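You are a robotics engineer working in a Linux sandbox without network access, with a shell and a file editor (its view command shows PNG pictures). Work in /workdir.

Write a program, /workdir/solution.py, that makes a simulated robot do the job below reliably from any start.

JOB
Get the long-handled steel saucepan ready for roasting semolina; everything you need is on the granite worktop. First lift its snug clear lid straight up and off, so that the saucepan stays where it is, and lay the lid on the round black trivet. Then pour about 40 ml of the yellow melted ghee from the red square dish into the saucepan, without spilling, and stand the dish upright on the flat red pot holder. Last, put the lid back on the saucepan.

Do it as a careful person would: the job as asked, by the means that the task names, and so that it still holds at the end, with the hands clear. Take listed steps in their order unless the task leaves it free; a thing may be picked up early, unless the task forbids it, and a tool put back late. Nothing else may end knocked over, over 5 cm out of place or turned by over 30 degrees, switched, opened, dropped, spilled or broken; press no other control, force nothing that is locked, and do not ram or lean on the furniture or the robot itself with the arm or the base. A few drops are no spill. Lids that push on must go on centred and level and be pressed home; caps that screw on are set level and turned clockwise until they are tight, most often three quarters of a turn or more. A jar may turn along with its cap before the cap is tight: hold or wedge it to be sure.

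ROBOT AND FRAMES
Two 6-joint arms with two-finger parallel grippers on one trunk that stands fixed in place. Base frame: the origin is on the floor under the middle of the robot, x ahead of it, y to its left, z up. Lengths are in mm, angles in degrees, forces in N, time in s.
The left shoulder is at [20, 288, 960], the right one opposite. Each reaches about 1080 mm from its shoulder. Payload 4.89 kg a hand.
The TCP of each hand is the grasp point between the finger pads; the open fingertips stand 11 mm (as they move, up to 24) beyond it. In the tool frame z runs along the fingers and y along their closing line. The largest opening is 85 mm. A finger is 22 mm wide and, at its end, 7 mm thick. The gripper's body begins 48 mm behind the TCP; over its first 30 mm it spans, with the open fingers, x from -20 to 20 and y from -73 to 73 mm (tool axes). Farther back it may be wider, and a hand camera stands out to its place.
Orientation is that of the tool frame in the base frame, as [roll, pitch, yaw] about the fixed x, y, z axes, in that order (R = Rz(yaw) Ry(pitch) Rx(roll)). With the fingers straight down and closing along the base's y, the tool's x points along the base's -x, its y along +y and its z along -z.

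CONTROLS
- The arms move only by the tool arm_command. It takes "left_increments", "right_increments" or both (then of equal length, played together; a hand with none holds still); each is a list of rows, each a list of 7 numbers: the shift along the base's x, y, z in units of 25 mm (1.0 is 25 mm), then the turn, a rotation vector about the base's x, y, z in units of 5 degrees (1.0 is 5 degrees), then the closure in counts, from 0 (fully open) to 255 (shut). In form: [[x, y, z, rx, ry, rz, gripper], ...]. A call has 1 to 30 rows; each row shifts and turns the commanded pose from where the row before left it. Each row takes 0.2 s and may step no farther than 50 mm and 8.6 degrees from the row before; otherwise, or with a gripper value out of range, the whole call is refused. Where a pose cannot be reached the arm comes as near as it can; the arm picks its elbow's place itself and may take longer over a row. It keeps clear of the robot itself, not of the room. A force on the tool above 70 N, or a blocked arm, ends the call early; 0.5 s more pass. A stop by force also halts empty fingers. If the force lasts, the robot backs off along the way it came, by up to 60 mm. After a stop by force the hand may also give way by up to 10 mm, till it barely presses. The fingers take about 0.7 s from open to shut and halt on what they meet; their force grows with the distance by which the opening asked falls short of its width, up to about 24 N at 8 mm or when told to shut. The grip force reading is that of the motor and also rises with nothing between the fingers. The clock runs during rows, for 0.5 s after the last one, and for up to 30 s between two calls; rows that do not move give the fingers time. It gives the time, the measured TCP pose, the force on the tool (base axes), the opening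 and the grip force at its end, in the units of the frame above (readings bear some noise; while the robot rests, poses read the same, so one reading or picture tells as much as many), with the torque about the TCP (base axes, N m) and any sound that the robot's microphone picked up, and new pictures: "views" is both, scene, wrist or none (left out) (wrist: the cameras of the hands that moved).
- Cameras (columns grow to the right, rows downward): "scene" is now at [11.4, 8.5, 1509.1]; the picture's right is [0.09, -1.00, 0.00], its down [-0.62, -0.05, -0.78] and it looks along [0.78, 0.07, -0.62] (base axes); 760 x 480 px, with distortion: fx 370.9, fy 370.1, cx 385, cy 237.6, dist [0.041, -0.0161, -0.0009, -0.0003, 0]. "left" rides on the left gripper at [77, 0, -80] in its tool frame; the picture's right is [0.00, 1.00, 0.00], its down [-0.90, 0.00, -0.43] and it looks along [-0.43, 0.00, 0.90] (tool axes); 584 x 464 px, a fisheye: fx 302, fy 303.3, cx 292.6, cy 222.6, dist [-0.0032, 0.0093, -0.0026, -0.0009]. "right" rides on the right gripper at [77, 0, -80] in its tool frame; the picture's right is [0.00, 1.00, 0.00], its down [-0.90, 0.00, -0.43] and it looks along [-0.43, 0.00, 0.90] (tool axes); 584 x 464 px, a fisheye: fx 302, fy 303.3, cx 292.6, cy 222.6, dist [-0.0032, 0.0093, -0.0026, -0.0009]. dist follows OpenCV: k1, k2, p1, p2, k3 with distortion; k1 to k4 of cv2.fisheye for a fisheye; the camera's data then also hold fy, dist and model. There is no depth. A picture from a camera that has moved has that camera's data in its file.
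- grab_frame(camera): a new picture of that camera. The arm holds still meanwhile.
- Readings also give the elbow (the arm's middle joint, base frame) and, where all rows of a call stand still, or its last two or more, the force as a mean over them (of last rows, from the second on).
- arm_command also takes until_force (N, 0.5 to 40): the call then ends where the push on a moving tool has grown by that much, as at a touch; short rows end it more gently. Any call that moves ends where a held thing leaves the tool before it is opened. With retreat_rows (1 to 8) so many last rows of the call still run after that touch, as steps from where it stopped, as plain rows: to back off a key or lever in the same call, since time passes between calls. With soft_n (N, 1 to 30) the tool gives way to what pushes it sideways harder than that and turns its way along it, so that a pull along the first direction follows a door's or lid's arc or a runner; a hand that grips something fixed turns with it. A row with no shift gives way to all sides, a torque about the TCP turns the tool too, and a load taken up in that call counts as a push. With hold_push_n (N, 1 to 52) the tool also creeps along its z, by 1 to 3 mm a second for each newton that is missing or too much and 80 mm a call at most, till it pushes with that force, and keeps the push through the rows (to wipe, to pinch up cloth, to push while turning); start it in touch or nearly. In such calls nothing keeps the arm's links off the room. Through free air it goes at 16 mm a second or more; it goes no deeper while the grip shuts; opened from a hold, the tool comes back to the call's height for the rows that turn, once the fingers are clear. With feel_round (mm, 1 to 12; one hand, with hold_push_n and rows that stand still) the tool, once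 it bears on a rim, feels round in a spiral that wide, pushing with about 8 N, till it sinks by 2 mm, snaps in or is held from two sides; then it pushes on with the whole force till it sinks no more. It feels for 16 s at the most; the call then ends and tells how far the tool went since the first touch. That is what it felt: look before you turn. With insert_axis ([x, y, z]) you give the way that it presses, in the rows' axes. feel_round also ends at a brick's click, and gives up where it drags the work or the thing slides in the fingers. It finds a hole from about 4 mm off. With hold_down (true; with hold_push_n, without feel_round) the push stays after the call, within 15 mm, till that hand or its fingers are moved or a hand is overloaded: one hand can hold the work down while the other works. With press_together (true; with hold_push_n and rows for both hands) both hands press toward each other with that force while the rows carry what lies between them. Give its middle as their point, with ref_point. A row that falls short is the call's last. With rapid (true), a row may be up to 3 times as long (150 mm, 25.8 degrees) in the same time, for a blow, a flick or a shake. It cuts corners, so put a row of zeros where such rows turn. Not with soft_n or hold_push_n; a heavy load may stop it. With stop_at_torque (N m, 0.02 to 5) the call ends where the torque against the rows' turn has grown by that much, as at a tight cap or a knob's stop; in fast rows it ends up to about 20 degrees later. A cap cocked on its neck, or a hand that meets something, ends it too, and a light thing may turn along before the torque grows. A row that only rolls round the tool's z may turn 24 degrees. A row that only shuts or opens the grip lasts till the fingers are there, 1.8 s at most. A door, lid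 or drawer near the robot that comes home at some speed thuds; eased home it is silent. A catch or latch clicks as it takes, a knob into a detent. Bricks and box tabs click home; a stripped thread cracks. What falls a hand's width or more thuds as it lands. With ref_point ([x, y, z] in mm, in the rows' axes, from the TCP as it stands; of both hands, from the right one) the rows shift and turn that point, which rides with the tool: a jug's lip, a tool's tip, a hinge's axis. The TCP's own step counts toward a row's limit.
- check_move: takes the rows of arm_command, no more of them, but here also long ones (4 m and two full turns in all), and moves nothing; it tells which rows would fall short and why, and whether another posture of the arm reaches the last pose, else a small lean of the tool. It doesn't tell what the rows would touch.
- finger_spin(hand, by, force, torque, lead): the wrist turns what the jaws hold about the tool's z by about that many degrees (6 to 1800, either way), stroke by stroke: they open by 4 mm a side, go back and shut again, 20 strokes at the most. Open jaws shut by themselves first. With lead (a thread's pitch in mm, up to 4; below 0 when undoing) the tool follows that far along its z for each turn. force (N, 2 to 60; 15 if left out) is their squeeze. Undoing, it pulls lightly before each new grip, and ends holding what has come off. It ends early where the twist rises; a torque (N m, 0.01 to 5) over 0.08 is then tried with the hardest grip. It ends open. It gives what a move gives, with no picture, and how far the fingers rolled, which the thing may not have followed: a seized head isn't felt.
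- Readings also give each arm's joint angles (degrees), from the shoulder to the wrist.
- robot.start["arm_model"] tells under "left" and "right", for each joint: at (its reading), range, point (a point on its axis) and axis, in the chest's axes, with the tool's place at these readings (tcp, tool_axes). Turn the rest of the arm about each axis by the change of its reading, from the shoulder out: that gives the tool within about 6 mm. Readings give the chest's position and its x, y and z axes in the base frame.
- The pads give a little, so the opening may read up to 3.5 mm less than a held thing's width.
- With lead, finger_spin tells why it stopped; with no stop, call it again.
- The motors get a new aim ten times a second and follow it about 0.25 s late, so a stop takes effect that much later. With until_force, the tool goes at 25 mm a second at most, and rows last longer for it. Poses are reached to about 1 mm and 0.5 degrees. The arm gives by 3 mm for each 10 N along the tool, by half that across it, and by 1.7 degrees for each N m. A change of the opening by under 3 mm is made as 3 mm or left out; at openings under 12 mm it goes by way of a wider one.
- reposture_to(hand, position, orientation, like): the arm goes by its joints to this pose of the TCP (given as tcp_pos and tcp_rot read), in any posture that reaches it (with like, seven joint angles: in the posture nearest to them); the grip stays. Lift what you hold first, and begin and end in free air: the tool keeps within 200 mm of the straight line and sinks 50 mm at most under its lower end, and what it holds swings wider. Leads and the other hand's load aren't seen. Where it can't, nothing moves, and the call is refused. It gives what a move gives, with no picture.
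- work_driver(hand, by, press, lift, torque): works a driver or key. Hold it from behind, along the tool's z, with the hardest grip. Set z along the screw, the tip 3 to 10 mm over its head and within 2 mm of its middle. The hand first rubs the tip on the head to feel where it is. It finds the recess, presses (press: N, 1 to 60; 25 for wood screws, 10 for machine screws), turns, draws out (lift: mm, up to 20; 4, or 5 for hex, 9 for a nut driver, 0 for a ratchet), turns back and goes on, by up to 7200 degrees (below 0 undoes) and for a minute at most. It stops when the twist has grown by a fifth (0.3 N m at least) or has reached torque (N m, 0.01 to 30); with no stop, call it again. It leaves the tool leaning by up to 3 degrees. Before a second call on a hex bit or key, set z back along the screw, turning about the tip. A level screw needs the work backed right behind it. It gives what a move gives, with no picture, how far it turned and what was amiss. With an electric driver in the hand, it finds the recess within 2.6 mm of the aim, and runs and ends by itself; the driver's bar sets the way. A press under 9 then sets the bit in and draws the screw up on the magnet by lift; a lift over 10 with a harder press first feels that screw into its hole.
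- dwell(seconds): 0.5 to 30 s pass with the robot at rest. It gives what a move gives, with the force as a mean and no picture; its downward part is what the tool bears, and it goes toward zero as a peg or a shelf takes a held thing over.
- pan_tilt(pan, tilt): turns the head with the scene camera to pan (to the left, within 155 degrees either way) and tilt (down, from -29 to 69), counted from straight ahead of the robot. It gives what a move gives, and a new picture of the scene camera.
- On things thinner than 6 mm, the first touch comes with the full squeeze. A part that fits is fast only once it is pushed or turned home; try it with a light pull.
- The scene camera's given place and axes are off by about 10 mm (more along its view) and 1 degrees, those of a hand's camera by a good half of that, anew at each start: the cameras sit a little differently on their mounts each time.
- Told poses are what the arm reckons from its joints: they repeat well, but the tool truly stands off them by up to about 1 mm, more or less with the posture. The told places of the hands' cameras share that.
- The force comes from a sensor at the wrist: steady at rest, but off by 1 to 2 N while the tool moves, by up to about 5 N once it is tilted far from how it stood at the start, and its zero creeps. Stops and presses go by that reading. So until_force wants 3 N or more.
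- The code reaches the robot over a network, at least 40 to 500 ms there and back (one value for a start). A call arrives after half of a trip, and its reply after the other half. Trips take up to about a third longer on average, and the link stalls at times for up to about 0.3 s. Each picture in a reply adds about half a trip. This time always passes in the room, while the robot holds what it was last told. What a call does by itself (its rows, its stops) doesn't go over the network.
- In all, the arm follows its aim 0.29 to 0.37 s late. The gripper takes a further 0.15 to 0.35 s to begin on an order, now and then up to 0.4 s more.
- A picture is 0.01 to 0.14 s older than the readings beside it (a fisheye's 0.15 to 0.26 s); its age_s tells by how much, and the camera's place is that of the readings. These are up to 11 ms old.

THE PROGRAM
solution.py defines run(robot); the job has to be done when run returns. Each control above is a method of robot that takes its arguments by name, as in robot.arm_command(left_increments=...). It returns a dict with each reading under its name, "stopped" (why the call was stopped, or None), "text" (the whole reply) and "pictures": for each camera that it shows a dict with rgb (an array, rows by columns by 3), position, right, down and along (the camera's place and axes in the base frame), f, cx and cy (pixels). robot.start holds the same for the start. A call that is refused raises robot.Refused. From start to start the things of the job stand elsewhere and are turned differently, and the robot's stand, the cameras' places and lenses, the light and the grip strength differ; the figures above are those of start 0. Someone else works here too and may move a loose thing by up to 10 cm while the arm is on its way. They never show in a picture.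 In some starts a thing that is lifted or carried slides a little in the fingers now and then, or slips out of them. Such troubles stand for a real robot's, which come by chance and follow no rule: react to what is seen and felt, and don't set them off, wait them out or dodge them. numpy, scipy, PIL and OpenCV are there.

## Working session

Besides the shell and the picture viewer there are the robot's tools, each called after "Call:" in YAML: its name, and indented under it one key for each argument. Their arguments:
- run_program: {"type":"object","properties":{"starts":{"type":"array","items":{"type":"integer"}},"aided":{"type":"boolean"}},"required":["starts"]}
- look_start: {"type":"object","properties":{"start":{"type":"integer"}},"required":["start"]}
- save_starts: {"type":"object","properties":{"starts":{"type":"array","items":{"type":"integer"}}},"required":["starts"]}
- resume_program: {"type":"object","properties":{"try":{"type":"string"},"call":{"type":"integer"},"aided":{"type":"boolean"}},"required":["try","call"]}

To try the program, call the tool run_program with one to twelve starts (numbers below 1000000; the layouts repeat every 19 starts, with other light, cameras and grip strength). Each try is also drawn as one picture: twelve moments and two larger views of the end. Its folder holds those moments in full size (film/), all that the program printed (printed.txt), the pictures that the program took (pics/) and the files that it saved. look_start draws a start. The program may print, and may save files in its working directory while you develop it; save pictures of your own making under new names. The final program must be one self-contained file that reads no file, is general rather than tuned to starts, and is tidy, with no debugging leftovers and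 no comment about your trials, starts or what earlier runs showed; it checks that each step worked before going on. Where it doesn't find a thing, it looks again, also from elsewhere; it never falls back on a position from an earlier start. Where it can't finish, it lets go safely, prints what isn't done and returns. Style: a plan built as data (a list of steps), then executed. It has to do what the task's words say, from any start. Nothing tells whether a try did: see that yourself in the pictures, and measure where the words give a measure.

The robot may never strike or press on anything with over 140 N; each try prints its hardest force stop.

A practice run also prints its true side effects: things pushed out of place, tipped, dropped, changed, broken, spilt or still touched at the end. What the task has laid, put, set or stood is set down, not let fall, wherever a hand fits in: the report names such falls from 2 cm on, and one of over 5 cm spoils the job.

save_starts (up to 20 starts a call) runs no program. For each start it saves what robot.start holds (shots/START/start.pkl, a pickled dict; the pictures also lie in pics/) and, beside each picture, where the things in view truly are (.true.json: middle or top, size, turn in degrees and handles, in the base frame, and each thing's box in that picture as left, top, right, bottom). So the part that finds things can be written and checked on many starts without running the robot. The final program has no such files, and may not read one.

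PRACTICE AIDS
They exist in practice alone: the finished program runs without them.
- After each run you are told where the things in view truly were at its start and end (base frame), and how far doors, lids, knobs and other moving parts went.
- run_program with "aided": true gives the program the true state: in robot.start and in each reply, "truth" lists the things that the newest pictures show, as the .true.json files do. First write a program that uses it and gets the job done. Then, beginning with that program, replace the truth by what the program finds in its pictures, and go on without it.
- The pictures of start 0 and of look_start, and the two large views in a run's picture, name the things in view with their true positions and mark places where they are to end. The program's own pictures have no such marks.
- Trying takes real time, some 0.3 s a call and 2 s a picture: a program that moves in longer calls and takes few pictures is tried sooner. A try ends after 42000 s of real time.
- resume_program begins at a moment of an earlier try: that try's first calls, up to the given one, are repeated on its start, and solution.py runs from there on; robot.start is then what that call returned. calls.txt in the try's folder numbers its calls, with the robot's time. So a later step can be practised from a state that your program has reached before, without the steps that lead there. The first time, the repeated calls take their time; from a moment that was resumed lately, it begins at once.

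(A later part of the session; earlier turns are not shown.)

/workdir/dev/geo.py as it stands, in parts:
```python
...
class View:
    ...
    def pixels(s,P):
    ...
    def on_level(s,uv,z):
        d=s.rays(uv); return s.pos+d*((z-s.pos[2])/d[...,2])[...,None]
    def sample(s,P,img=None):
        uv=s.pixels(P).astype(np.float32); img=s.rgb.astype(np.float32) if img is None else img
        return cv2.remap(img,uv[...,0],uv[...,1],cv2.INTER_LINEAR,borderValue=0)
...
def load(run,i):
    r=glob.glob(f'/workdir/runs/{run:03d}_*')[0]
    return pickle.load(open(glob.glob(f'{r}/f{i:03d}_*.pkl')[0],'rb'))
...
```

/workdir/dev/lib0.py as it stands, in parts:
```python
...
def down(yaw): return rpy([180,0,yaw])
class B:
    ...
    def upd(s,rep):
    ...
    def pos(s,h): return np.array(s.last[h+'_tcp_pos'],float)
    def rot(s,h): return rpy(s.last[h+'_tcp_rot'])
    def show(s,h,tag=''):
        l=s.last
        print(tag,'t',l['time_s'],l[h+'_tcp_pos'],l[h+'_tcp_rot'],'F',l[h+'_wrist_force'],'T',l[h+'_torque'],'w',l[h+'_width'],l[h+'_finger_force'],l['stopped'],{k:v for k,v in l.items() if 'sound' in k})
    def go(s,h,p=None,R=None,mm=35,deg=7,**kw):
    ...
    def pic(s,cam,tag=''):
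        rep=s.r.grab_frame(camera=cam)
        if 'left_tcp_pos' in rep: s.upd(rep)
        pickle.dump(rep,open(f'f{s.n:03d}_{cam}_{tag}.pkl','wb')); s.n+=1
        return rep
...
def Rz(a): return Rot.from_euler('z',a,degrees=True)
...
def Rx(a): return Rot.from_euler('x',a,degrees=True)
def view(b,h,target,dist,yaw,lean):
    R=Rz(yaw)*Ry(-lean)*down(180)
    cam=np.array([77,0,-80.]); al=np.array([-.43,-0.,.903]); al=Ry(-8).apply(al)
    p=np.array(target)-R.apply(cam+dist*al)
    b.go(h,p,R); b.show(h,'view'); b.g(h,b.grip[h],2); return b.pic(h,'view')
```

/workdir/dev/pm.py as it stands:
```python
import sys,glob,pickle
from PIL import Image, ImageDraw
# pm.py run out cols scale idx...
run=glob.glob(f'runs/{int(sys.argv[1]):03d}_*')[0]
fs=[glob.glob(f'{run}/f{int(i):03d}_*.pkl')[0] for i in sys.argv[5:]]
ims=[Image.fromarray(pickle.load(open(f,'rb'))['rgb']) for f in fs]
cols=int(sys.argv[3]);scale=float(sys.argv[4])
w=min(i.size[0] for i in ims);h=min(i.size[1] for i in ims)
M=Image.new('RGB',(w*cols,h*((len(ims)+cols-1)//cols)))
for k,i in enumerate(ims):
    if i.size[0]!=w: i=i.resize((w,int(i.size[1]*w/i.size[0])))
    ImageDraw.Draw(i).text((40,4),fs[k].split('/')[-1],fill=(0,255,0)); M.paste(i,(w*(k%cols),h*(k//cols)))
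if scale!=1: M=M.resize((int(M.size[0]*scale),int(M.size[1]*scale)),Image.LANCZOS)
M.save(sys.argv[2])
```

View /workdir/v.png

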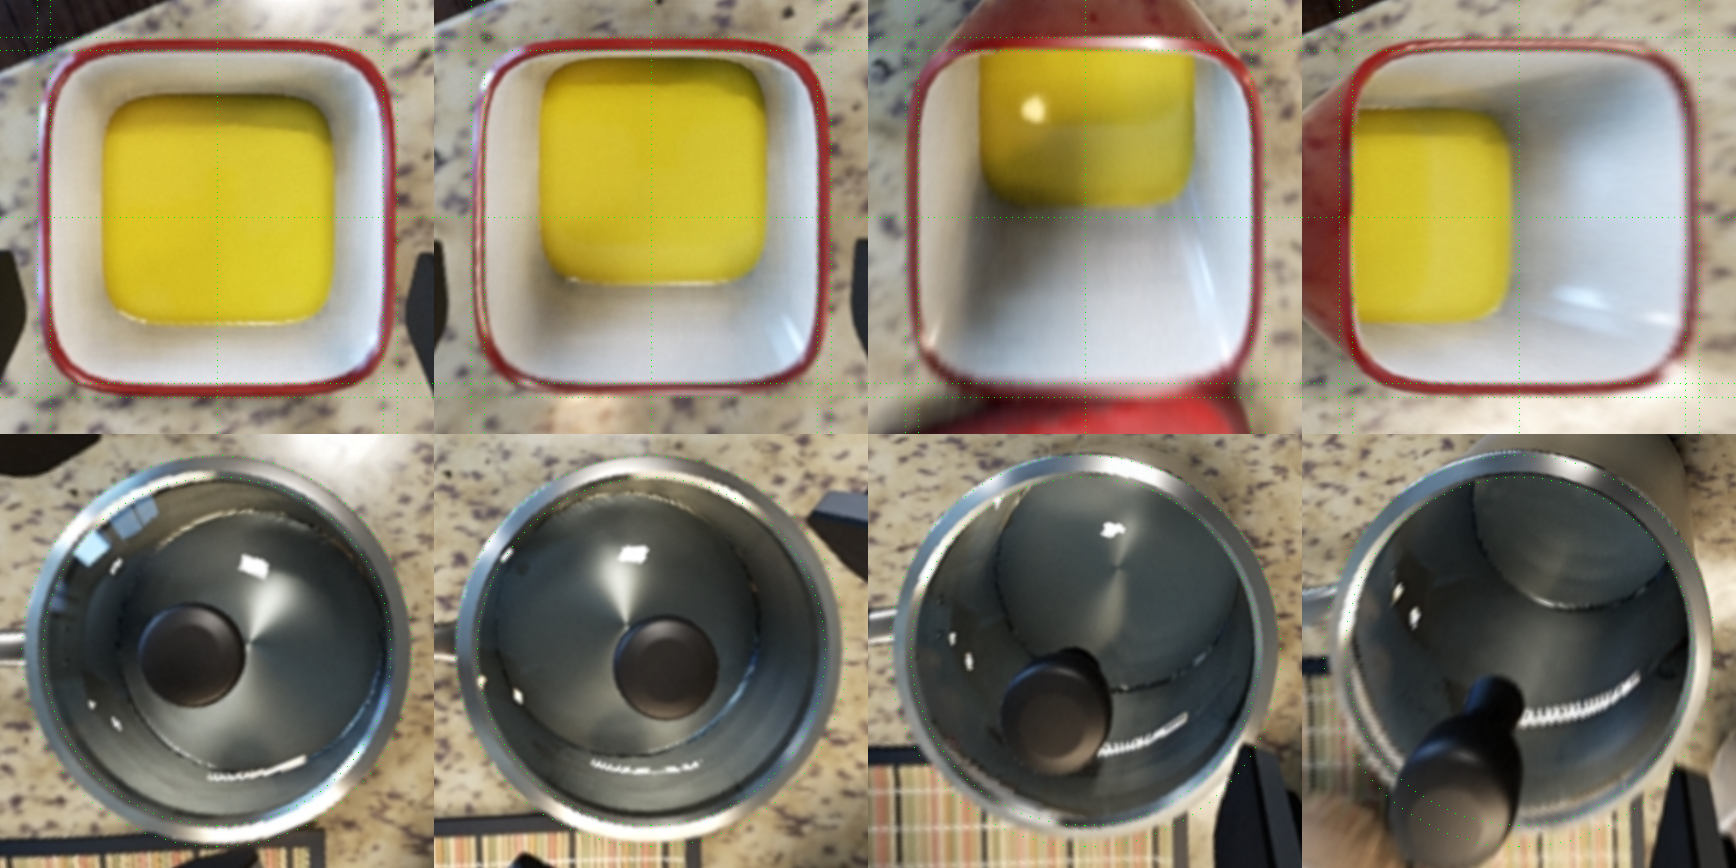

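```bash
cd /workdir; cat >> dev/geo.py <<'E'
def squircle(a,n,ang):
    c,s=np.cos(ang),np.sin(ang)
    r=a/(abs(c)**n+abs(s)**n)**(1/n)
    return np.stack([r*c,r*s,0*c],-1)
def edge(view,P,N,w,img,step=.25,smooth=2):
    """strongest rise of img along N; returns pixels, strength"""
    t=np.arange(-w,w+step/2,step)
    prof=view.sample(P[:,None]+t[None,:,None]*N[:,None],img)
    from scipy.ndimage import gaussian_filter1d
    g=gaussian_filter1d(prof,smooth,axis=1,order=1,mode='nearest')/step
    k=g[:,1:-1].argmax(1)+1; i=np.arange(len(P))
    d=.5*(g[i,k-1]-g[i,k+1])/np.minimum(g[i,k-1]-2*g[i,k]+g[i,k+1],-1e-9)
    tt=t[k]+np.clip(d,-1,1)*step
    return view.pixels(P+tt[:,None]*N),g[i,k],tt
E
cat > t.py <<'E'
import sys,time; sys.path.insert(0,'dev')
from geo import *
np.set_printoptions(suppress=True,linewidth=150,precision=2)
mL,mR=pickle.load(open('m0.pkl','rb'))
ang=np.radians(np.arange(0,360,3.))
def fit(views,x,feat,sign,w,free,thr):
    x=np.array(x,float)
    for ww in (w,2,1.5):
        R=Rot.from_euler('z',x[2],degrees=True)
        P=R.apply(squircle(x[3],x[4],ang))+[x[0],x[1],x[5]]; N=R.apply(squircle(1,2,ang))*sign
        obs=[]
        for v in views:
            uv,g,t=edge(v,P,N,ww,feat(v.rgb.astype(np.float32))); obs.append(uv[g>thr])
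        def res(y):
            xx=x.copy(); xx[free]=y; out=[]
            for v,uv in zip(views,obs):
                q=Rot.from_euler('z',-xx[2],degrees=True).apply(v.on_level(uv,xx[5])-[xx[0],xx[1],0])
                out.append((abs(q[:,0])**xx[4]+abs(q[:,1])**xx[4])**(1/xx[4])-xx[3])
            return np.concatenate(out)
        r=least_squares(res,x[free],loss='cauchy',f_scale=.3); x[free]=r.x
    print(x,len(r.fun),np.median(abs(r.fun)).round(2))
    return x,r.fun
V=[View(load(3,i),mR) for i in (5,6,7,8,9,10,11,12)]
A=[0,1,2,3,4,5]
x,_=fit(V,[577,-387,-23,50,5,952],lambda c:c[...,1],-1,3,A,5)
for v in V: fit([v],x,lambda c:c[...,1],-1,3,[0,1,2,3],5)
print('outer');fit(V[:5],[577,-387,-23,53,5,952],lambda c:c[...,1],1,2,A,5)
print('ghee')
x,r=fit(V,[577,-387,-23,43,5,918],lambda c:c[...,1]-c[...,2],-1,6,A,8)
for v in V: fit([v],x,lambda c:c[...,1]-c[...,2],-1,3,[5],8)
V=[View(load(3,i),mL) for i in range(5)]
print('lid inner'); fit(V,[650,100,0,81,2,1000],lambda c:c.mean(-1),1,3,[0,1,3,5],5)
print('lid outer'); fit(V,[650,100,0,89,2,999],lambda c:(c[...,0]-c[...,2]),1,3,[0,1,3,5],3)
print('knob'); fit(V[:4],[650,100,0,21,2,1040],lambda c:(c[...,1]),1,3,[0,1,3,5],2)
E
python3 t.py
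```

```text
[ 577.15 -386.98  -23.01   50.22    4.89  951.65] 958 0.19
[ 577.05 -387.05  -22.97   50.4     4.89  951.65] 120 0.1
[ 577.28 -386.39  -23.1    50.29    4.89  951.65] 120 0.09
[ 577.26 -387.14  -23.05   50.27    4.89  951.65] 120 0.08
[ 577.24 -387.17  -22.91   50.13    4.89  951.65] 120 0.06
[ 577.16 -386.91  -22.93   50.04    4.89  951.65] 120 0.08
[ 577.24 -387.07  -23.11   50.2     4.89  951.65] 118 0.12
[ 577.18 -386.86  -23.16   50.2     4.89  951.65] 120 0.17
[ 576.52 -386.87  -22.78   50.56    4.89  951.65] 120 0.12
outer
[ 577.18 -387.07  -23.14   53.7     4.8   951.92] 572 0.21
ghee
[ 577.16 -387.1   -22.87   43.17    4.79  915.37] 807 0.18
[ 577.16 -387.1   -22.87   43.17    4.79  914.13] 120 0.19
[ 577.16 -387.1   -22.87   43.17    4.79  916.06] 120 0.2
[ 577.16 -387.1   -22.87   43.17    4.79  915.98] 120 0.15
[ 577.16 -387.1   -22.87   43.17    4.79  915.71] 120 0.16
[ 577.16 -387.1   -22.87   43.17    4.79  915.31] 120 0.16
[ 577.16 -387.1   -22.87   43.17    4.79  915.16] 72 0.15
[ 577.16 -387.1   -22.87   43.17    4.79  915.46] 77 0.11
[ 577.16 -387.1   -22.87   43.17    4.79  915.32] 58 0.16
lid inner
[649.38  99.4    0.    82.     2.   999.95] 393 0.16
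lid outer
[649.27  99.35   0.    89.96   2.   997.03] 519 0.19
knob
[ 649.51   99.39    0.     20.58    2.   1039.67] 427 0.16
```

```bash
cd /workdir; cat >> dev/lib0.py <<'E'
def _follow(s,h,poses,**kw):
    p0,R0=s.pos(h),s.rot(h); rows=[]
    for p,R in poses:
        rows.append([float(x) for x in list((p-p0)/25)+list((R*R0.inv()).as_rotvec(degrees=True)/5)+[s.grip[h]]]); p0,R0=p,R
    for i in range(0,len(rows),30):
        s.upd(s.r.arm_command(**{h+'_increments':rows[i:i+30]},**kw))
        if s.last['stopped']: print(s.last['stopped']); break
B.follow=_follow
def lid_off(b):
    lid=np.array(b.truth['saucepan lid']['centre']);t=b.truth['trivet']['centre']
    b.go('left',[lid[0],lid[1],1100],down(180)); b.go('left',[lid[0],lid[1],1046],down(180)); b.g('left',255); b.show('left','grip')
    for i in range(5):
        b.go('left',b.pos('left')+[0,0,1.5]); b.show('left','lift')
    b.go('left',[lid[0],lid[1],1090],mm=8); b.go('left',[t[0],t[1],1090]); b.go('left',[t[0],t[1],990]); b.go('left',[t[0],t[1],950],mm=3,until_force=4); b.show('left')
    b.g('left',0); b.go('left',[t[0],t[1],1150])
E
cat > dev/e3.py <<'E'
def run(robot):
    b=B(robot)
    lid=np.array(b.truth['saucepan lid']['centre']); D=b.truth['red square dish']; d=np.array(D['centre']); d[2]=952
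    lid_off(b)
    yaw=(D['yaw']+45)%90-45
    Rg=Rx(11)*down(180); pg=np.array([0,-52,0.])
    def tool(o,Rd): return o+Rd.apply(pg),Rd*Rg
    b.g('right',150)
    p,R=tool(d,Rz(yaw))
    b.go('right',p-R.apply([0,0,70]),R); b.pic('right')
    b.go('right',p,R,until_force=5); b.show('right'); b.pic('right')
    b.g('right',255); b.show('right','grip'); b.pic('right','grip')
    b.go('right',p+[0,0,125],mm=12); b.weigh('right');b.pic('right','lifted'); print(b.truth['red square dish'])
    lip=np.array([0,51,0.]); head=25
    def pour(t):
        Rd=Rz(head)*Rx(-t); z=997+14+52*np.cos(np.radians(t))-10*np.sin(np.radians(t))
        return tool(np.array([lid[0],lid[1],z])-Rd.apply(lip),Rd)
    b.go('right',*pour(0),mm=15,deg=3); 
    view(b,'left',[lid[0],lid[1],1010],260,-75,15)
    t0=0
    for t in [0,10,20,30,35,38,41,44,47,50,53,56,30,0,56,60,64,68,72,76,80,85,90,45,0]:
        n=max(1,int(abs(t-t0)/2))
        b.follow('right',[pour(a) for a in np.linspace(t0,t,n+1)[1:]]); t0=t
        b.weigh('right',3,t); b.pic('right',f't{t}'); b.pic('left',f't{t}')
        print(b.truth['red square dish'])
    b.go('right',p+[0,0,125],R,mm=15,deg=3)
    b.go('right',p+[0,0,10],R,mm=15,deg=3)
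    b.go('right',p+[0,0,-5],R,mm=3,until_force=3); b.show('right','down')
    b.g('right',150)
    b.go('right',p-R.apply([0,0,70]),R); b.pic('right')
    for yaw,dist,lean in [(-23,170,-30),(-23,170,-10),(67,190,0)]:
        view(b,'right',[d[0],d[1],940],dist,yaw,lean)
E
cat dev/lib0.py dev/e3.py > solution.py
```

```text
(no output)
```

Call:
run_program:
  starts: [0]
  aided: true

```text
start 0: the program crashed; ended at 116 s after 74 calls; force stops 0; side effects: ghee dish tipped; ghee dish is still touched; picture: runs/004_start0/film.png
truly, at the start (base frame, mm): saucepan lid middle [650.0, 100.0, 1015.0], turned -90.0 degrees; trivet middle [582.0, 545.0, 909.0], turned 79.0 degrees; red square dish middle [577.0, -387.0, 926.0], turned 157.0 degrees; saucepan middle [650.0, 17.0, 949.0], turned -90.0 degrees; pot holder middle [792.0, -469.0, 906.0], turned -7.0 degrees
truly, at the end (base frame, mm): saucepan lid middle [582.0, 546.0, 947.0], turned -90.0 degrees; trivet middle [582.0, 545.0, 909.0], turned 79.0 degrees; red square dish middle [672.0, 51.0, 1059.0], turned -155.0 degrees; saucepan middle [650.0, 17.0, 949.0], turned -90.0 degrees; pot holder middle [792.0, -469.0, 906.0], turned -7.0 degrees; small white bowl middle [850.0, 240.0, 926.0], turned -90.0 degrees; wide white bowl middle [935.0, -100.0, 932.0], turned -90.0 degrees; bamboo placemat middle [935.0, -80.0, 901.0], its own corners [[769.0, 147.0, 902.0], [781.0, -313.0, 902.0], [1100.0, -306.0, 902.0], [1088.0, 154.0, 902.0]], 100% lying open; small blue bowl middle [850.0, 380.0, 926.0], turned -90.0 degrees; teaspoon middle [950.0, 335.0, 907.0], turned 2.0 degrees; top baking unit drawer middle [737.0, -260.0, 779.0], slid to 0.0 (shut 0.0, open 475.0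)
truly, parts that move: simmer burner knob turns from 0 (shut) to 170 (open) degrees: 0 at the start, 0 to 0 on the way, 0 at the end; top baking unit drawer slides from 0 (shut) to 475 (open) mm: 0 at the start, 0 to 0 on the way, 0 at the end; second baking unit drawer slides from 0 (shut) to 475 (open) mm: 0 at the start, 0 to 0 on the way, 0 at the end
e': 'red square dish', 'centre': [674.0, 49.0, 1055.0], 'size': [108.0, 108.0, 53.0], 'yaw': -155.0, 'tilt': 29, 'foot_top_z': [1005.0, 1104.0]}
weigh 35 82.8 [0.48, 0.16, -2.73] [-0.1, 0.02, -0.01] 4.0 21.1
{'name': 'red square dish', 'centre': [674.0, 50.0, 1057.0], 'size': [108.0, 108.0, 53.0], 'yaw': -155.0, 'tilt': 34, 'foot_top_z': [1004.0, 1109.0]}
weigh 38 88.2 [0.76, -0.01, -2.62] [-0.01, 0.07, -0.03] 4.0 21.1
{'name': 'red square dish', 'centre': [673.0, 51.0, 1057.0], 'size': [108.0, 108.0, 53.0], 'yaw': -155.0, 'tilt': 37, 'foot_top_z': [1003.0, 1111.0]}
weigh 41 93.5 [0.79, -0.1, -2.77] [-0.03, 0.09, -0.05] 4.0 21.1
{'name': 'red square dish', 'centre': [673.0, 51.0, 1058.0], 'size': [108.0, 108.0, 53.0], 'yaw': -155.0, 'tilt': 40, 'foot_top_z': [1002.0, 1113.0]}
weigh 44 98.9 [0.41, -0.31, -2.25] [0.04, 0.04, -0.03] 4.0 20.8
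{'name': 'red square dish', 'centre': [673.0, 52.0, 1059.0], 'size': [108.0, 108.0, 53.0], 'yaw': -155.0, 'tilt': 43, 'foot_top_z': [1003.0, 1115.0]}
weigh 47 104.2 [0.53, -0.07, -2.18] [-0.02, 0.03, -0.02] 4.0 20.9
{'name': 'red square dish', 'centre': [672.0, 51.0, 1059.0], 'size': [108.0, 108.0, 53.0], 'yaw': -155.0, 'tilt': 44, 'foot_top_z': [1002.0, 1115.0]}
weigh 50 109.6 [0.57, 0.0, -2.18] [-0.06, 0.05, -0.06] 4.0 21.0
{'name': 'red square dish', 'centre': [672.0, 51.0, 1059.0], 'size': [108.0, 108.0, 53.0], 'yaw': -155.0, 'tilt': 44, 'foot_top_z': [1002.0, 1115.0]}
weigh 53 114.9 [0.5, 0.02, -2.19] [-0.02, 0.05, -0.04] 4.0 21.5
{'name': 'red square dish', 'centre': [672.0, 51.0, 1059.0], 'size': [108.0, 108.0, 53.0], 'yaw': -155.0, 'tilt': 44, 'foot_top_z': [1002.0, 1115.0]}
Traceback (most recent call last):
  File "solution.py", line 98, in run
    b.follow('right',[pour(a) for a in np.linspace(t0,t,n+1)[1:]]); t0=t
    ~~~~~~~~^^^^^^^^^^^^^^^^^^^^^^^^^^^^^^^^^^^^^^^^^^^^^^^^^^^^^^
  File "solution.py", line 66, in _follow
    s.upd(s.r.arm_command(**{h+'_increments':rows[i:i+30]},**kw))
          ~~~~~~~~~~~~~~~^^^^^^^^^^^^^^^^^^^^^^^^^^^^^^^^^^^^^^^
Refused: row 1 steps farther than a row can; nothing moved
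```

```bash
cd /workdir; head -12 runs/004_start0/printed.txt | cut -c1-220; ls runs/004_start0/*.pkl | xargs -n1 basename | tr '\n' ' '; python3 dev/pm.py 4 v.png 3 0.9 3 5 6 11 12 15 16 19 20
python3 - <<'E'
import sys; sys.path.insert(0,'/workdir/dev')
from geo import *
for i in (15,19,21,23): p=load(4,i); print(p['state']['right_joint angles'],p['state']['right_tcp_pos'])
E
```

```text
grip t 5.5 [650.0, 100.0, 1046.5] [180.0, 0.0, 180.0] F [0.3, 0.4, 0.6] T [0.1, 0.07, 0.01] w 40.8 23.5 None {}
lift t 6.6 [649.9, 100.0, 1046.5] [180.0, 0.0, 180.0] F [1.1, 0.3, -1.3] T [-0.05, 0.17, 0.01] w 40.8 23.8 None {}
lift t 7.7 [650.2, 100.2, 1048.5] [180.0, 0.0, 180.0] F [1.3, 0.4, -1.6] T [-0.07, 0.19, 0.01] w 40.8 24.0 None {}
lift t 8.7 [650.1, 99.8, 1049.6] [180.0, 0.0, 180.0] F [1.1, 0.8, -3.5] T [-0.12, 0.18, 0.0] w 40.8 24.2 None {}
lift t 9.8 [650.2, 99.8, 1051.6] [180.0, 0.0, 180.0] F [0.3, -0.3, -3.3] T [0.04, 0.07, -0.01] w 40.8 24.3 None {}
lift t 10.8 [650.2, 99.9, 1053.8] [180.0, 0.0, 180.0] F [0.3, 1.0, -3.4] T [-0.16, 0.05, -0.01] w 40.8 23.8 None {}
 t 19.5 [582.4, 545.3, 978.4] [180.0, 0.0, 180.0] F [0.6, 0.0, -2.0] T [-0.07, 0.2, 0.03] w 40.8 23.0 stopped in row 6 (left hand): the force on the tool changed by as much as was asked; the commanded pose now lies on th
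 t 32.2 [556.1, -435.0, 951.7] [169.0, -0.2, 156.8] F [-0.3, 0.0, -0.5] T [0.02, -0.05, 0.01] w 35.2 0.1 None {}
grip t 34.1 [555.9, -434.9, 952.1] [169.4, 0.3, 156.8] F [-1.1, 0.3, -0.7] T [-0.15, -0.02, 0.0] w 4.0 21.3 None {}
weigh  41.2 [-0.36, -0.04, -4.02] [-0.11, -0.03, -0.02] 4.0 20.7
{'name': 'red square dish', 'centre': [578.0, -386.0, 1052.0], 'size': [108.0, 108.0, 53.0], 'yaw': 157.0, 'tilt': 1, 'foot_top_z': [1025.0, 1079.0]}
view t 52.4 [623.9, 196.5, 1125.2] [179.9, 15.0, 104.8] F [0.2, 0.0, 0.9] T [0.03, 0.04, 0.0] w 85.1 0.1 None {}
f000_right_.pkl f001_right_.pkl f002_right_grip.pkl f003_right_lifted.pkl f004_left_view.pkl f005_right_t0.pkl f006_left_t0.pkl f007_right_t10.pkl f008_left_t10.pkl f009_right_t20.pkl f010_left_t20.pkl f011_right_t30.pkl f012_left_t30.pkl f013_right_t35.pkl f014_left_t35.pkl f015_right_t38.pkl f016_left_t38.pkl f017_right_t41.pkl f018_left_t41.pkl f019_right_t44.pkl f020_left_t44.pkl f021_right_t47.pkl f022_left_t47.pkl f023_right_t50.pkl f024_left_t50.pkl f025_right_t53.pkl f026_left_t53.pkl [33.7, 44.4, 0.0, 35.6, 75.8, 116.7, 9.6] [684.3, 26.6, 1108.9]
[35.7, 46.5, 0.0, 32.5, 72.4, 122.4, 12.7] [681.5, 32.7, 1113.2]
[35.9, 46.6, 0.0, 32.3, 71.9, 122.9, 12.9] [680.7, 32.5, 1113.4]
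[35.9, 46.6, 0.0, 32.3, 71.9, 122.9, 12.9] [680.7, 32.5, 1113.5]
```

View /workdir/v.png

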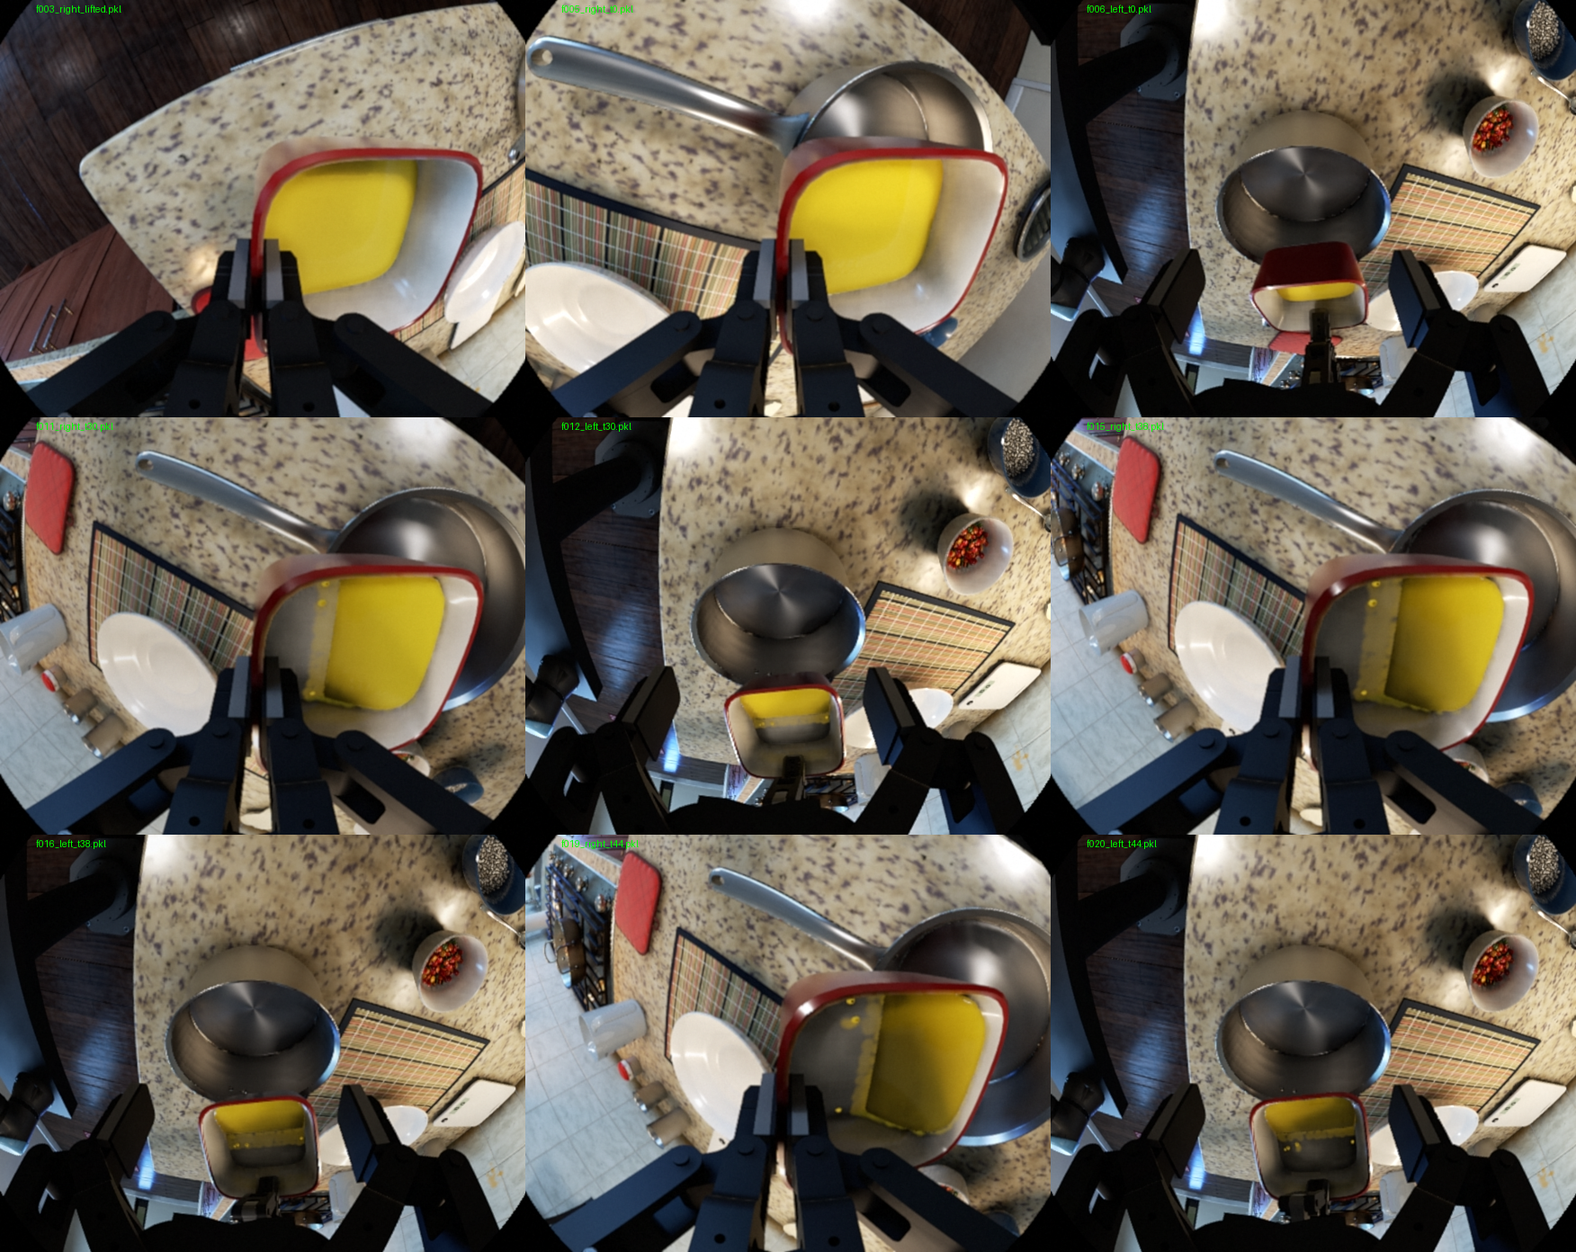

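```bash
cd /workdir; python3 - <<'E'
s=open('dev/e3.py').read()
s=s.replace("""    view(b,'left',[lid[0],lid[1],1010],260,-75,15)
""","""    view(b,'left',[lid[0],lid[1],1010],260,-75,15)
    p1,R1=pour(60); print(robot.check_move(right_increments=[[float(x) for x in list((p1-b.pos('right'))/25)+list((R1*b.rot('right').inv()).as_rotvec(degrees=True)/5)+[255]]]))
    view(b,'left',[lid[0],lid[1],1010],380,-65,35)
    print(robot.check_move(right_increments=[[float(x) for x in list((p1-b.pos('right'))/25)+list((R1*b.rot('right').inv()).as_rotvec(degrees=True)/5)+[255]]]))
""")
s=s.replace("[0,10,20,30,35,38,41,44,47,50,53,56,30,0,56,60,64,68,72,76,80,85,90,45,0]","[0,20,35,45,48,51,54,57,57,60,60,45,20,0,60,64,68,68,45,20,0,72,76,80,85,85,0]").replace("head=25","head=40")
open('dev/e3.py','w').write(s)
E
cat dev/lib0.py dev/e3.py > solution.py
```

```text
(no output)
```

Call:
run_program:
  starts: [0]
  aided: true

```text
start 0: the program ran to its end; ended at 266 s after 160 calls; force stops 0; side effects: saucepan was pushed out of place; picture: runs/005_start0/film.png
truly, at the start (base frame, mm): saucepan lid middle [650.0, 100.0, 1015.0], turned -90.0 degrees; trivet middle [582.0, 545.0, 909.0], turned 79.0 degrees; red square dish middle [577.0, -387.0, 926.0], turned 157.0 degrees; saucepan middle [650.0, 17.0, 949.0], turned -90.0 degrees; pot holder middle [792.0, -469.0, 906.0], turned -7.0 degrees
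truly, at the end (base frame, mm): saucepan lid middle [581.0, 545.0, 947.0], turned -90.0 degrees; trivet middle [582.0, 545.0, 909.0], turned 79.0 degrees; red square dish middle [576.0, -386.0, 926.0], turned 157.0 degrees; saucepan middle [616.0, -96.0, 949.0], turned -77.0 degrees; pot holder middle [792.0, -469.0, 906.0], turned -7.0 degrees; top baking unit drawer middle [737.0, -260.0, 779.0], slid to 0.0 (shut 0.0, open 475.0); simmer burner knob middle [838.0, -631.0, 928.0], turned to 0.0 degrees (shut 0.0, open 170.0); small blue bowl middle [850.0, 380.0, 926.0], turned -90.0 degrees; small white bowl middle [850.0, 240.0, 926.0], turned -90.0 degrees; second baking unit drawer middle [737.0, -260.0, 635.0], slid to 0.0 (shut 0.0, open 475.0)
truly, parts that move: simmer burner knob turns from 0 (shut) to 170 (open) degrees: 0 at the start, 0 to 0 on the way, 0 at the end; top baking unit drawer slides from 0 (shut) to 475 (open) mm: 0 at the start, 0 to 0 on the way, 0 at the end; second baking unit drawer slides from 0 (shut) to 475 (open) mm: 0 at the start, 0 to 0 on the way, 0 at the end
] 4.0 21.0
{'name': 'red square dish', 'centre': [683.0, 60.0, 1059.0], 'size': [108.0, 108.0, 53.0], 'yaw': -140.0, 'tilt': 44, 'foot_top_z': [1002.0, 1115.0]}
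weigh 20 186.3 [-0.07, 0.63, -2.76] [-0.16, -0.08, 0.0] 4.0 20.4
{'name': 'red square dish', 'centre': [685.0, 57.0, 1050.0], 'size': [108.0, 108.0, 53.0], 'yaw': -140.0, 'tilt': 19, 'foot_top_z': [1008.0, 1093.0]}
weigh 0 193.4 [-0.78, 0.25, -3.67] [-0.15, -0.2, 0.0] 4.0 20.4
{'name': 'red square dish', 'centre': [682.0, 61.0, 1038.0], 'size': [108.0, 108.0, 53.0], 'yaw': -140.0, 'tilt': 1, 'foot_top_z': [1011.0, 1066.0]}
weigh 72 206.7 [1.48, 0.09, -1.14] [0.05, 0.21, -0.11] 4.0 21.4
{'name': 'red square dish', 'centre': [674.0, 70.0, 1058.0], 'size': [108.0, 108.0, 53.0], 'yaw': -140.0, 'tilt': 71, 'foot_top_z': [998.0, 1118.0]}
weigh 76 212.2 [2.0, -0.04, -0.92] [0.09, 0.27, -0.22] 4.0 21.2
{'name': 'red square dish', 'centre': [672.0, 73.0, 1056.0], 'size': [108.0, 108.0, 53.0], 'yaw': -140.0, 'tilt': 75, 'foot_top_z': [997.0, 1115.0]}
weigh 80 217.7 [1.9, -0.01, -0.66] [0.12, 0.27, -0.22] 4.0 21.6
{'name': 'red square dish', 'centre': [671.0, 74.0, 1056.0], 'size': [108.0, 108.0, 53.0], 'yaw': -140.0, 'tilt': 79, 'foot_top_z': [998.0, 1114.0]}
weigh 85 223.1 [1.89, -0.11, -1.23] [0.03, 0.17, -0.2] 4.0 20.7
{'name': 'red square dish', 'centre': [671.0, 75.0, 1055.0], 'size': [108.0, 108.0, 53.0], 'yaw': -140.0, 'tilt': 79, 'foot_top_z': [997.0, 1113.0]}
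weigh 85 228.4 [1.91, -0.18, -1.26] [0.09, 0.23, -0.18] 4.0 20.9
{'name': 'red square dish', 'centre': [671.0, 75.0, 1055.0], 'size': [108.0, 108.0, 53.0], 'yaw': -140.0, 'tilt': 79, 'foot_top_z': [997.0, 1113.0]}
weigh 0 237.0 [0.89, 0.54, -1.07] [-0.03, 0.12, -0.05] 4.0 21.0
{'name': 'red square dish', 'centre': [661.0, 86.0, 1020.0], 'size': [108.0, 108.0, 53.0], 'yaw': -140.0, 'tilt': 55, 'foot_top_z': [961.0, 1080.0]}
down t 250.8 [556.5, -434.7, 951.7] [169.0, 0.0, 157.0] F [-0.1, 0.4, -2.9] T [-0.13, 0.0, 0.0] w 4.0 20.9 stopped in row 5 (right hand): the force on the tool changed by as much as was asked; the commanded pose now lies on the row's line, as far along as the tool got {}
view t 256.1 [592.2, -393.7, 1002.0] [179.9, -29.8, 156.8] F [-0.4, -1.0, -1.7] T [0.18, 0.03, -0.11] w 34.7 0.1 None {}
view t 259.1 [571.7, -384.5, 1003.8] [180.0, -10.4, 157.0] F [-0.3, -0.3, -1.7] T [0.06, -0.01, 0.0] w 34.7 0.0 None {}
view t 264.1 [567.0, -413.4, 1017.5] [-180.0, 0.1, -112.8] F [-0.2, 0.7, -1.2] T [-0.09, -0.05, 0.0] w 34.7 0.1 None {}
```

```bash
cd /workdir; grep -v "^{'name\|^lift" runs/005_start0/printed.txt | cut -c1-420 | sed -n 6,45p; ls runs/005_start0/*right*.pkl | xargs -n1 basename | tr '\n' ' '; tail -32 runs/005_start0/calls.txt | cut -c1-200 | head -16; python3 dev/pm.py 5 v.png 4 0.8 14 15 16 17 20 21 26 27 38 39 46 47
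```

```text
view t 53.2 [623.6, 196.3, 1124.4] [179.9, 14.9, 104.9] F [0.7, 0.0, 0.7] T [0.0, 0.11, -0.01] w 85.1 0.1 None {}
{'stopped': None, 'text': 'right hand would fall short: row 1 (row 1: the arm would meet the other arm; short by 19.0 mm and 16.0 degrees; no clear posture reaches the last pose from here; it does with the tool turned by [13.0, 1.0, 8.0] degrees about the base axes)', 'right hand would fall short': 'row 1 (row 1: the arm would meet the other arm; short by 19.0 mm and 16.0 degrees; no clear posture reaches the last po
view t 56.8 [546.8, 321.5, 1129.0] [179.8, 35.0, 114.7] F [2.0, 0.7, 2.0] T [0.05, 0.32, -0.17] w 85.1 0.0 None {}
{'stopped': None, 'text': 'every row is in reach', 'every row is in reach': '', 'truth': [{'name': 'saucepan lid', 'centre': [581.0, 545.0, 947.0], 'size': [180.0, 180.0, 58.0], 'yaw': -90.0, 'tilt': 0, 'foot_top_z': [918.0, 976.0], 'handles': [[581.0, 545.0, 970.0]]}, {'name': 'trivet', 'centre': [582.0, 545.0, 909.0], 'size': [180.0, 180.0, 18.0], 'yaw': 79.0, 'tilt': 0, 'foot_top_z': [900.0, 918.0]}, {'name': 'red
weigh 0 63.3 [-0.31, -0.2, -3.62] [-0.06, -0.15, -0.02] 4.0 21.2
weigh 20 70.5 [0.08, -0.11, -3.34] [-0.08, -0.08, 0.02] 4.0 21.1
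weigh 35 77.0 [0.24, 0.05, -2.55] [-0.06, -0.03, 0.01] 4.0 21.5
weigh 45 83.2 [0.77, 0.51, -2.4] [-0.09, 0.07, -0.06] 4.0 21.2
weigh 48 88.5 [0.95, 0.23, -2.08] [-0.09, 0.05, -0.04] 4.0 21.0
weigh 51 93.8 [0.98, 0.43, -2.13] [-0.07, 0.07, -0.06] 4.0 21.1
weigh 54 100.2 [1.05, 0.08, -1.9] [-0.03, 0.12, -0.06] 4.0 21.2
weigh 57 105.5 [0.98, 0.11, -1.58] [0.04, 0.13, -0.06] 4.0 21.2
weigh 57 111.8 [1.17, 0.16, -1.57] [0.03, 0.16, -0.06] 4.0 21.4
weigh 60 117.2 [1.33, -0.03, -1.36] [0.06, 0.2, -0.09] 4.0 21.4
weigh 60 122.5 [1.38, -0.06, -1.41] [0.08, 0.18, -0.07] 4.0 21.1
weigh 45 129.0 [0.46, 0.97, -1.68] [-0.13, 0.1, -0.08] 4.0 20.2
weigh 20 136.6 [-0.15, 0.13, -2.76] [-0.09, -0.14, 0.01] 4.0 21.5
weigh 0 143.8 [-0.39, -0.24, -3.7] [-0.04, -0.14, -0.01] 4.0 21.1
weigh 60 155.0 [1.31, 0.22, -1.47] [0.01, 0.13, -0.07] 4.0 20.9
weigh 64 160.5 [1.31, 0.36, -1.59] [-0.03, 0.2, -0.17] 4.0 21.1
weigh 68 166.1 [1.43, 0.01, -1.07] [0.09, 0.22, -0.14] 4.0 21.2
weigh 68 171.4 [1.48, 0.12, -1.03] [0.08, 0.23, -0.17] 4.0 21.0
weigh 45 178.8 [0.59, 0.9, -2.04] [-0.16, 0.05, -0.08] 4.0 21.0
weigh 20 186.3 [-0.07, 0.63, -2.76] [-0.16, -0.08, 0.0] 4.0 20.4
weigh 0 193.4 [-0.78, 0.25, -3.67] [-0.15, -0.2, 0.0] 4.0 20.4
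weigh 72 206.7 [1.48, 0.09, -1.14] [0.05, 0.21, -0.11] 4.0 21.4
weigh 76 212.2 [2.0, -0.04, -0.92] [0.09, 0.27, -0.22] 4.0 21.2
weigh 80 217.7 [1.9, -0.01, -0.66] [0.12, 0.27, -0.22] 4.0 21.6
weigh 85 223.1 [1.89, -0.11, -1.23] [0.03, 0.17, -0.2] 4.0 20.7
weigh 85 228.4 [1.91, -0.18, -1.26] [0.09, 0.23, -0.18] 4.0 20.9
weigh 0 237.0 [0.89, 0.54, -1.07] [-0.03, 0.12, -0.05] 4.0 21.0
down t 250.8 [556.5, -434.7, 951.7] [169.0, 0.0, 157.0] F [-0.1, 0.4, -2.9] T [-0.13, 0.0, 0.0] w 4.0 20.9 stopped in row 5 (right hand): the force on the tool changed by as much as was asked; the commanded pose now lies on the row's line, as far along as the tool got {}
view t 256.1 [592.2, -393.7, 1002.0] [179.9, -29.8, 156.8] F [-0.4, -1.0, -1.7] T [0.18, 0.03, -0.11] w 34.7 0.1 None {}
view t 259.1 [571.7, -384.5, 1003.8] [180.0, -10.4, 157.0] F [-0.3, -0.3, -1.7] T [0.06, -0.01, 0.0] w 34.7 0.0 None {}
view t 264.1 [567.0, -413.4, 1017.5] [-180.0, 0.1, -112.8] F [-0.2, 0.7, -1.2] T [-0.09, -0.05, 0.0] w 34.7 0.1 None {}
f000_right_.pkl f001_right_.pkl f002_right_grip.pkl f003_right_lifted.pkl f006_right_t0.pkl f008_right_t20.pkl f010_right_t35.pkl f012_right_t45.pkl f014_right_t48.pkl f016_right_t51.pkl f018_right_t54.pkl f020_right_t57.pkl f022_right_t57.pkl f024_right_t60.pkl f026_right_t60.pkl f028_right_t45.pkl f030_right_t20.pkl f032_right_t0.pkl f034_right_t60.pkl f036_right_t64.pkl f038_right_t68.pkl f040_right_t68.pkl f042_right_t45.pkl f044_right_t20.pkl f046_right_t0.pkl f048_right_t72.pkl f050_right_t76.pkl f052_right_t80.pkl f054_right_t85.pkl f056_right_t85.pkl f058_right_t0.pkl f060_right_.pkl f061_right_view.pkl f062_right_view.pkl f063_right_view.pkl 129 217.7 s dwell
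130 217.9 s grab_frame
131 218.2 s grab_frame
132 219.4 s arm_command
133 223.1 s dwell
134 223.3 s grab_frame
135 223.6 s grab_frame
136 224.7 s arm_command
137 228.4 s dwell
138 228.6 s grab_frame
139 228.9 s grab_frame
140 230.1 s arm_command
141 233.3 s arm_command
142 237.0 s dwell
143 237.2 s grab_frame
144 237.5 s grab_frame
```

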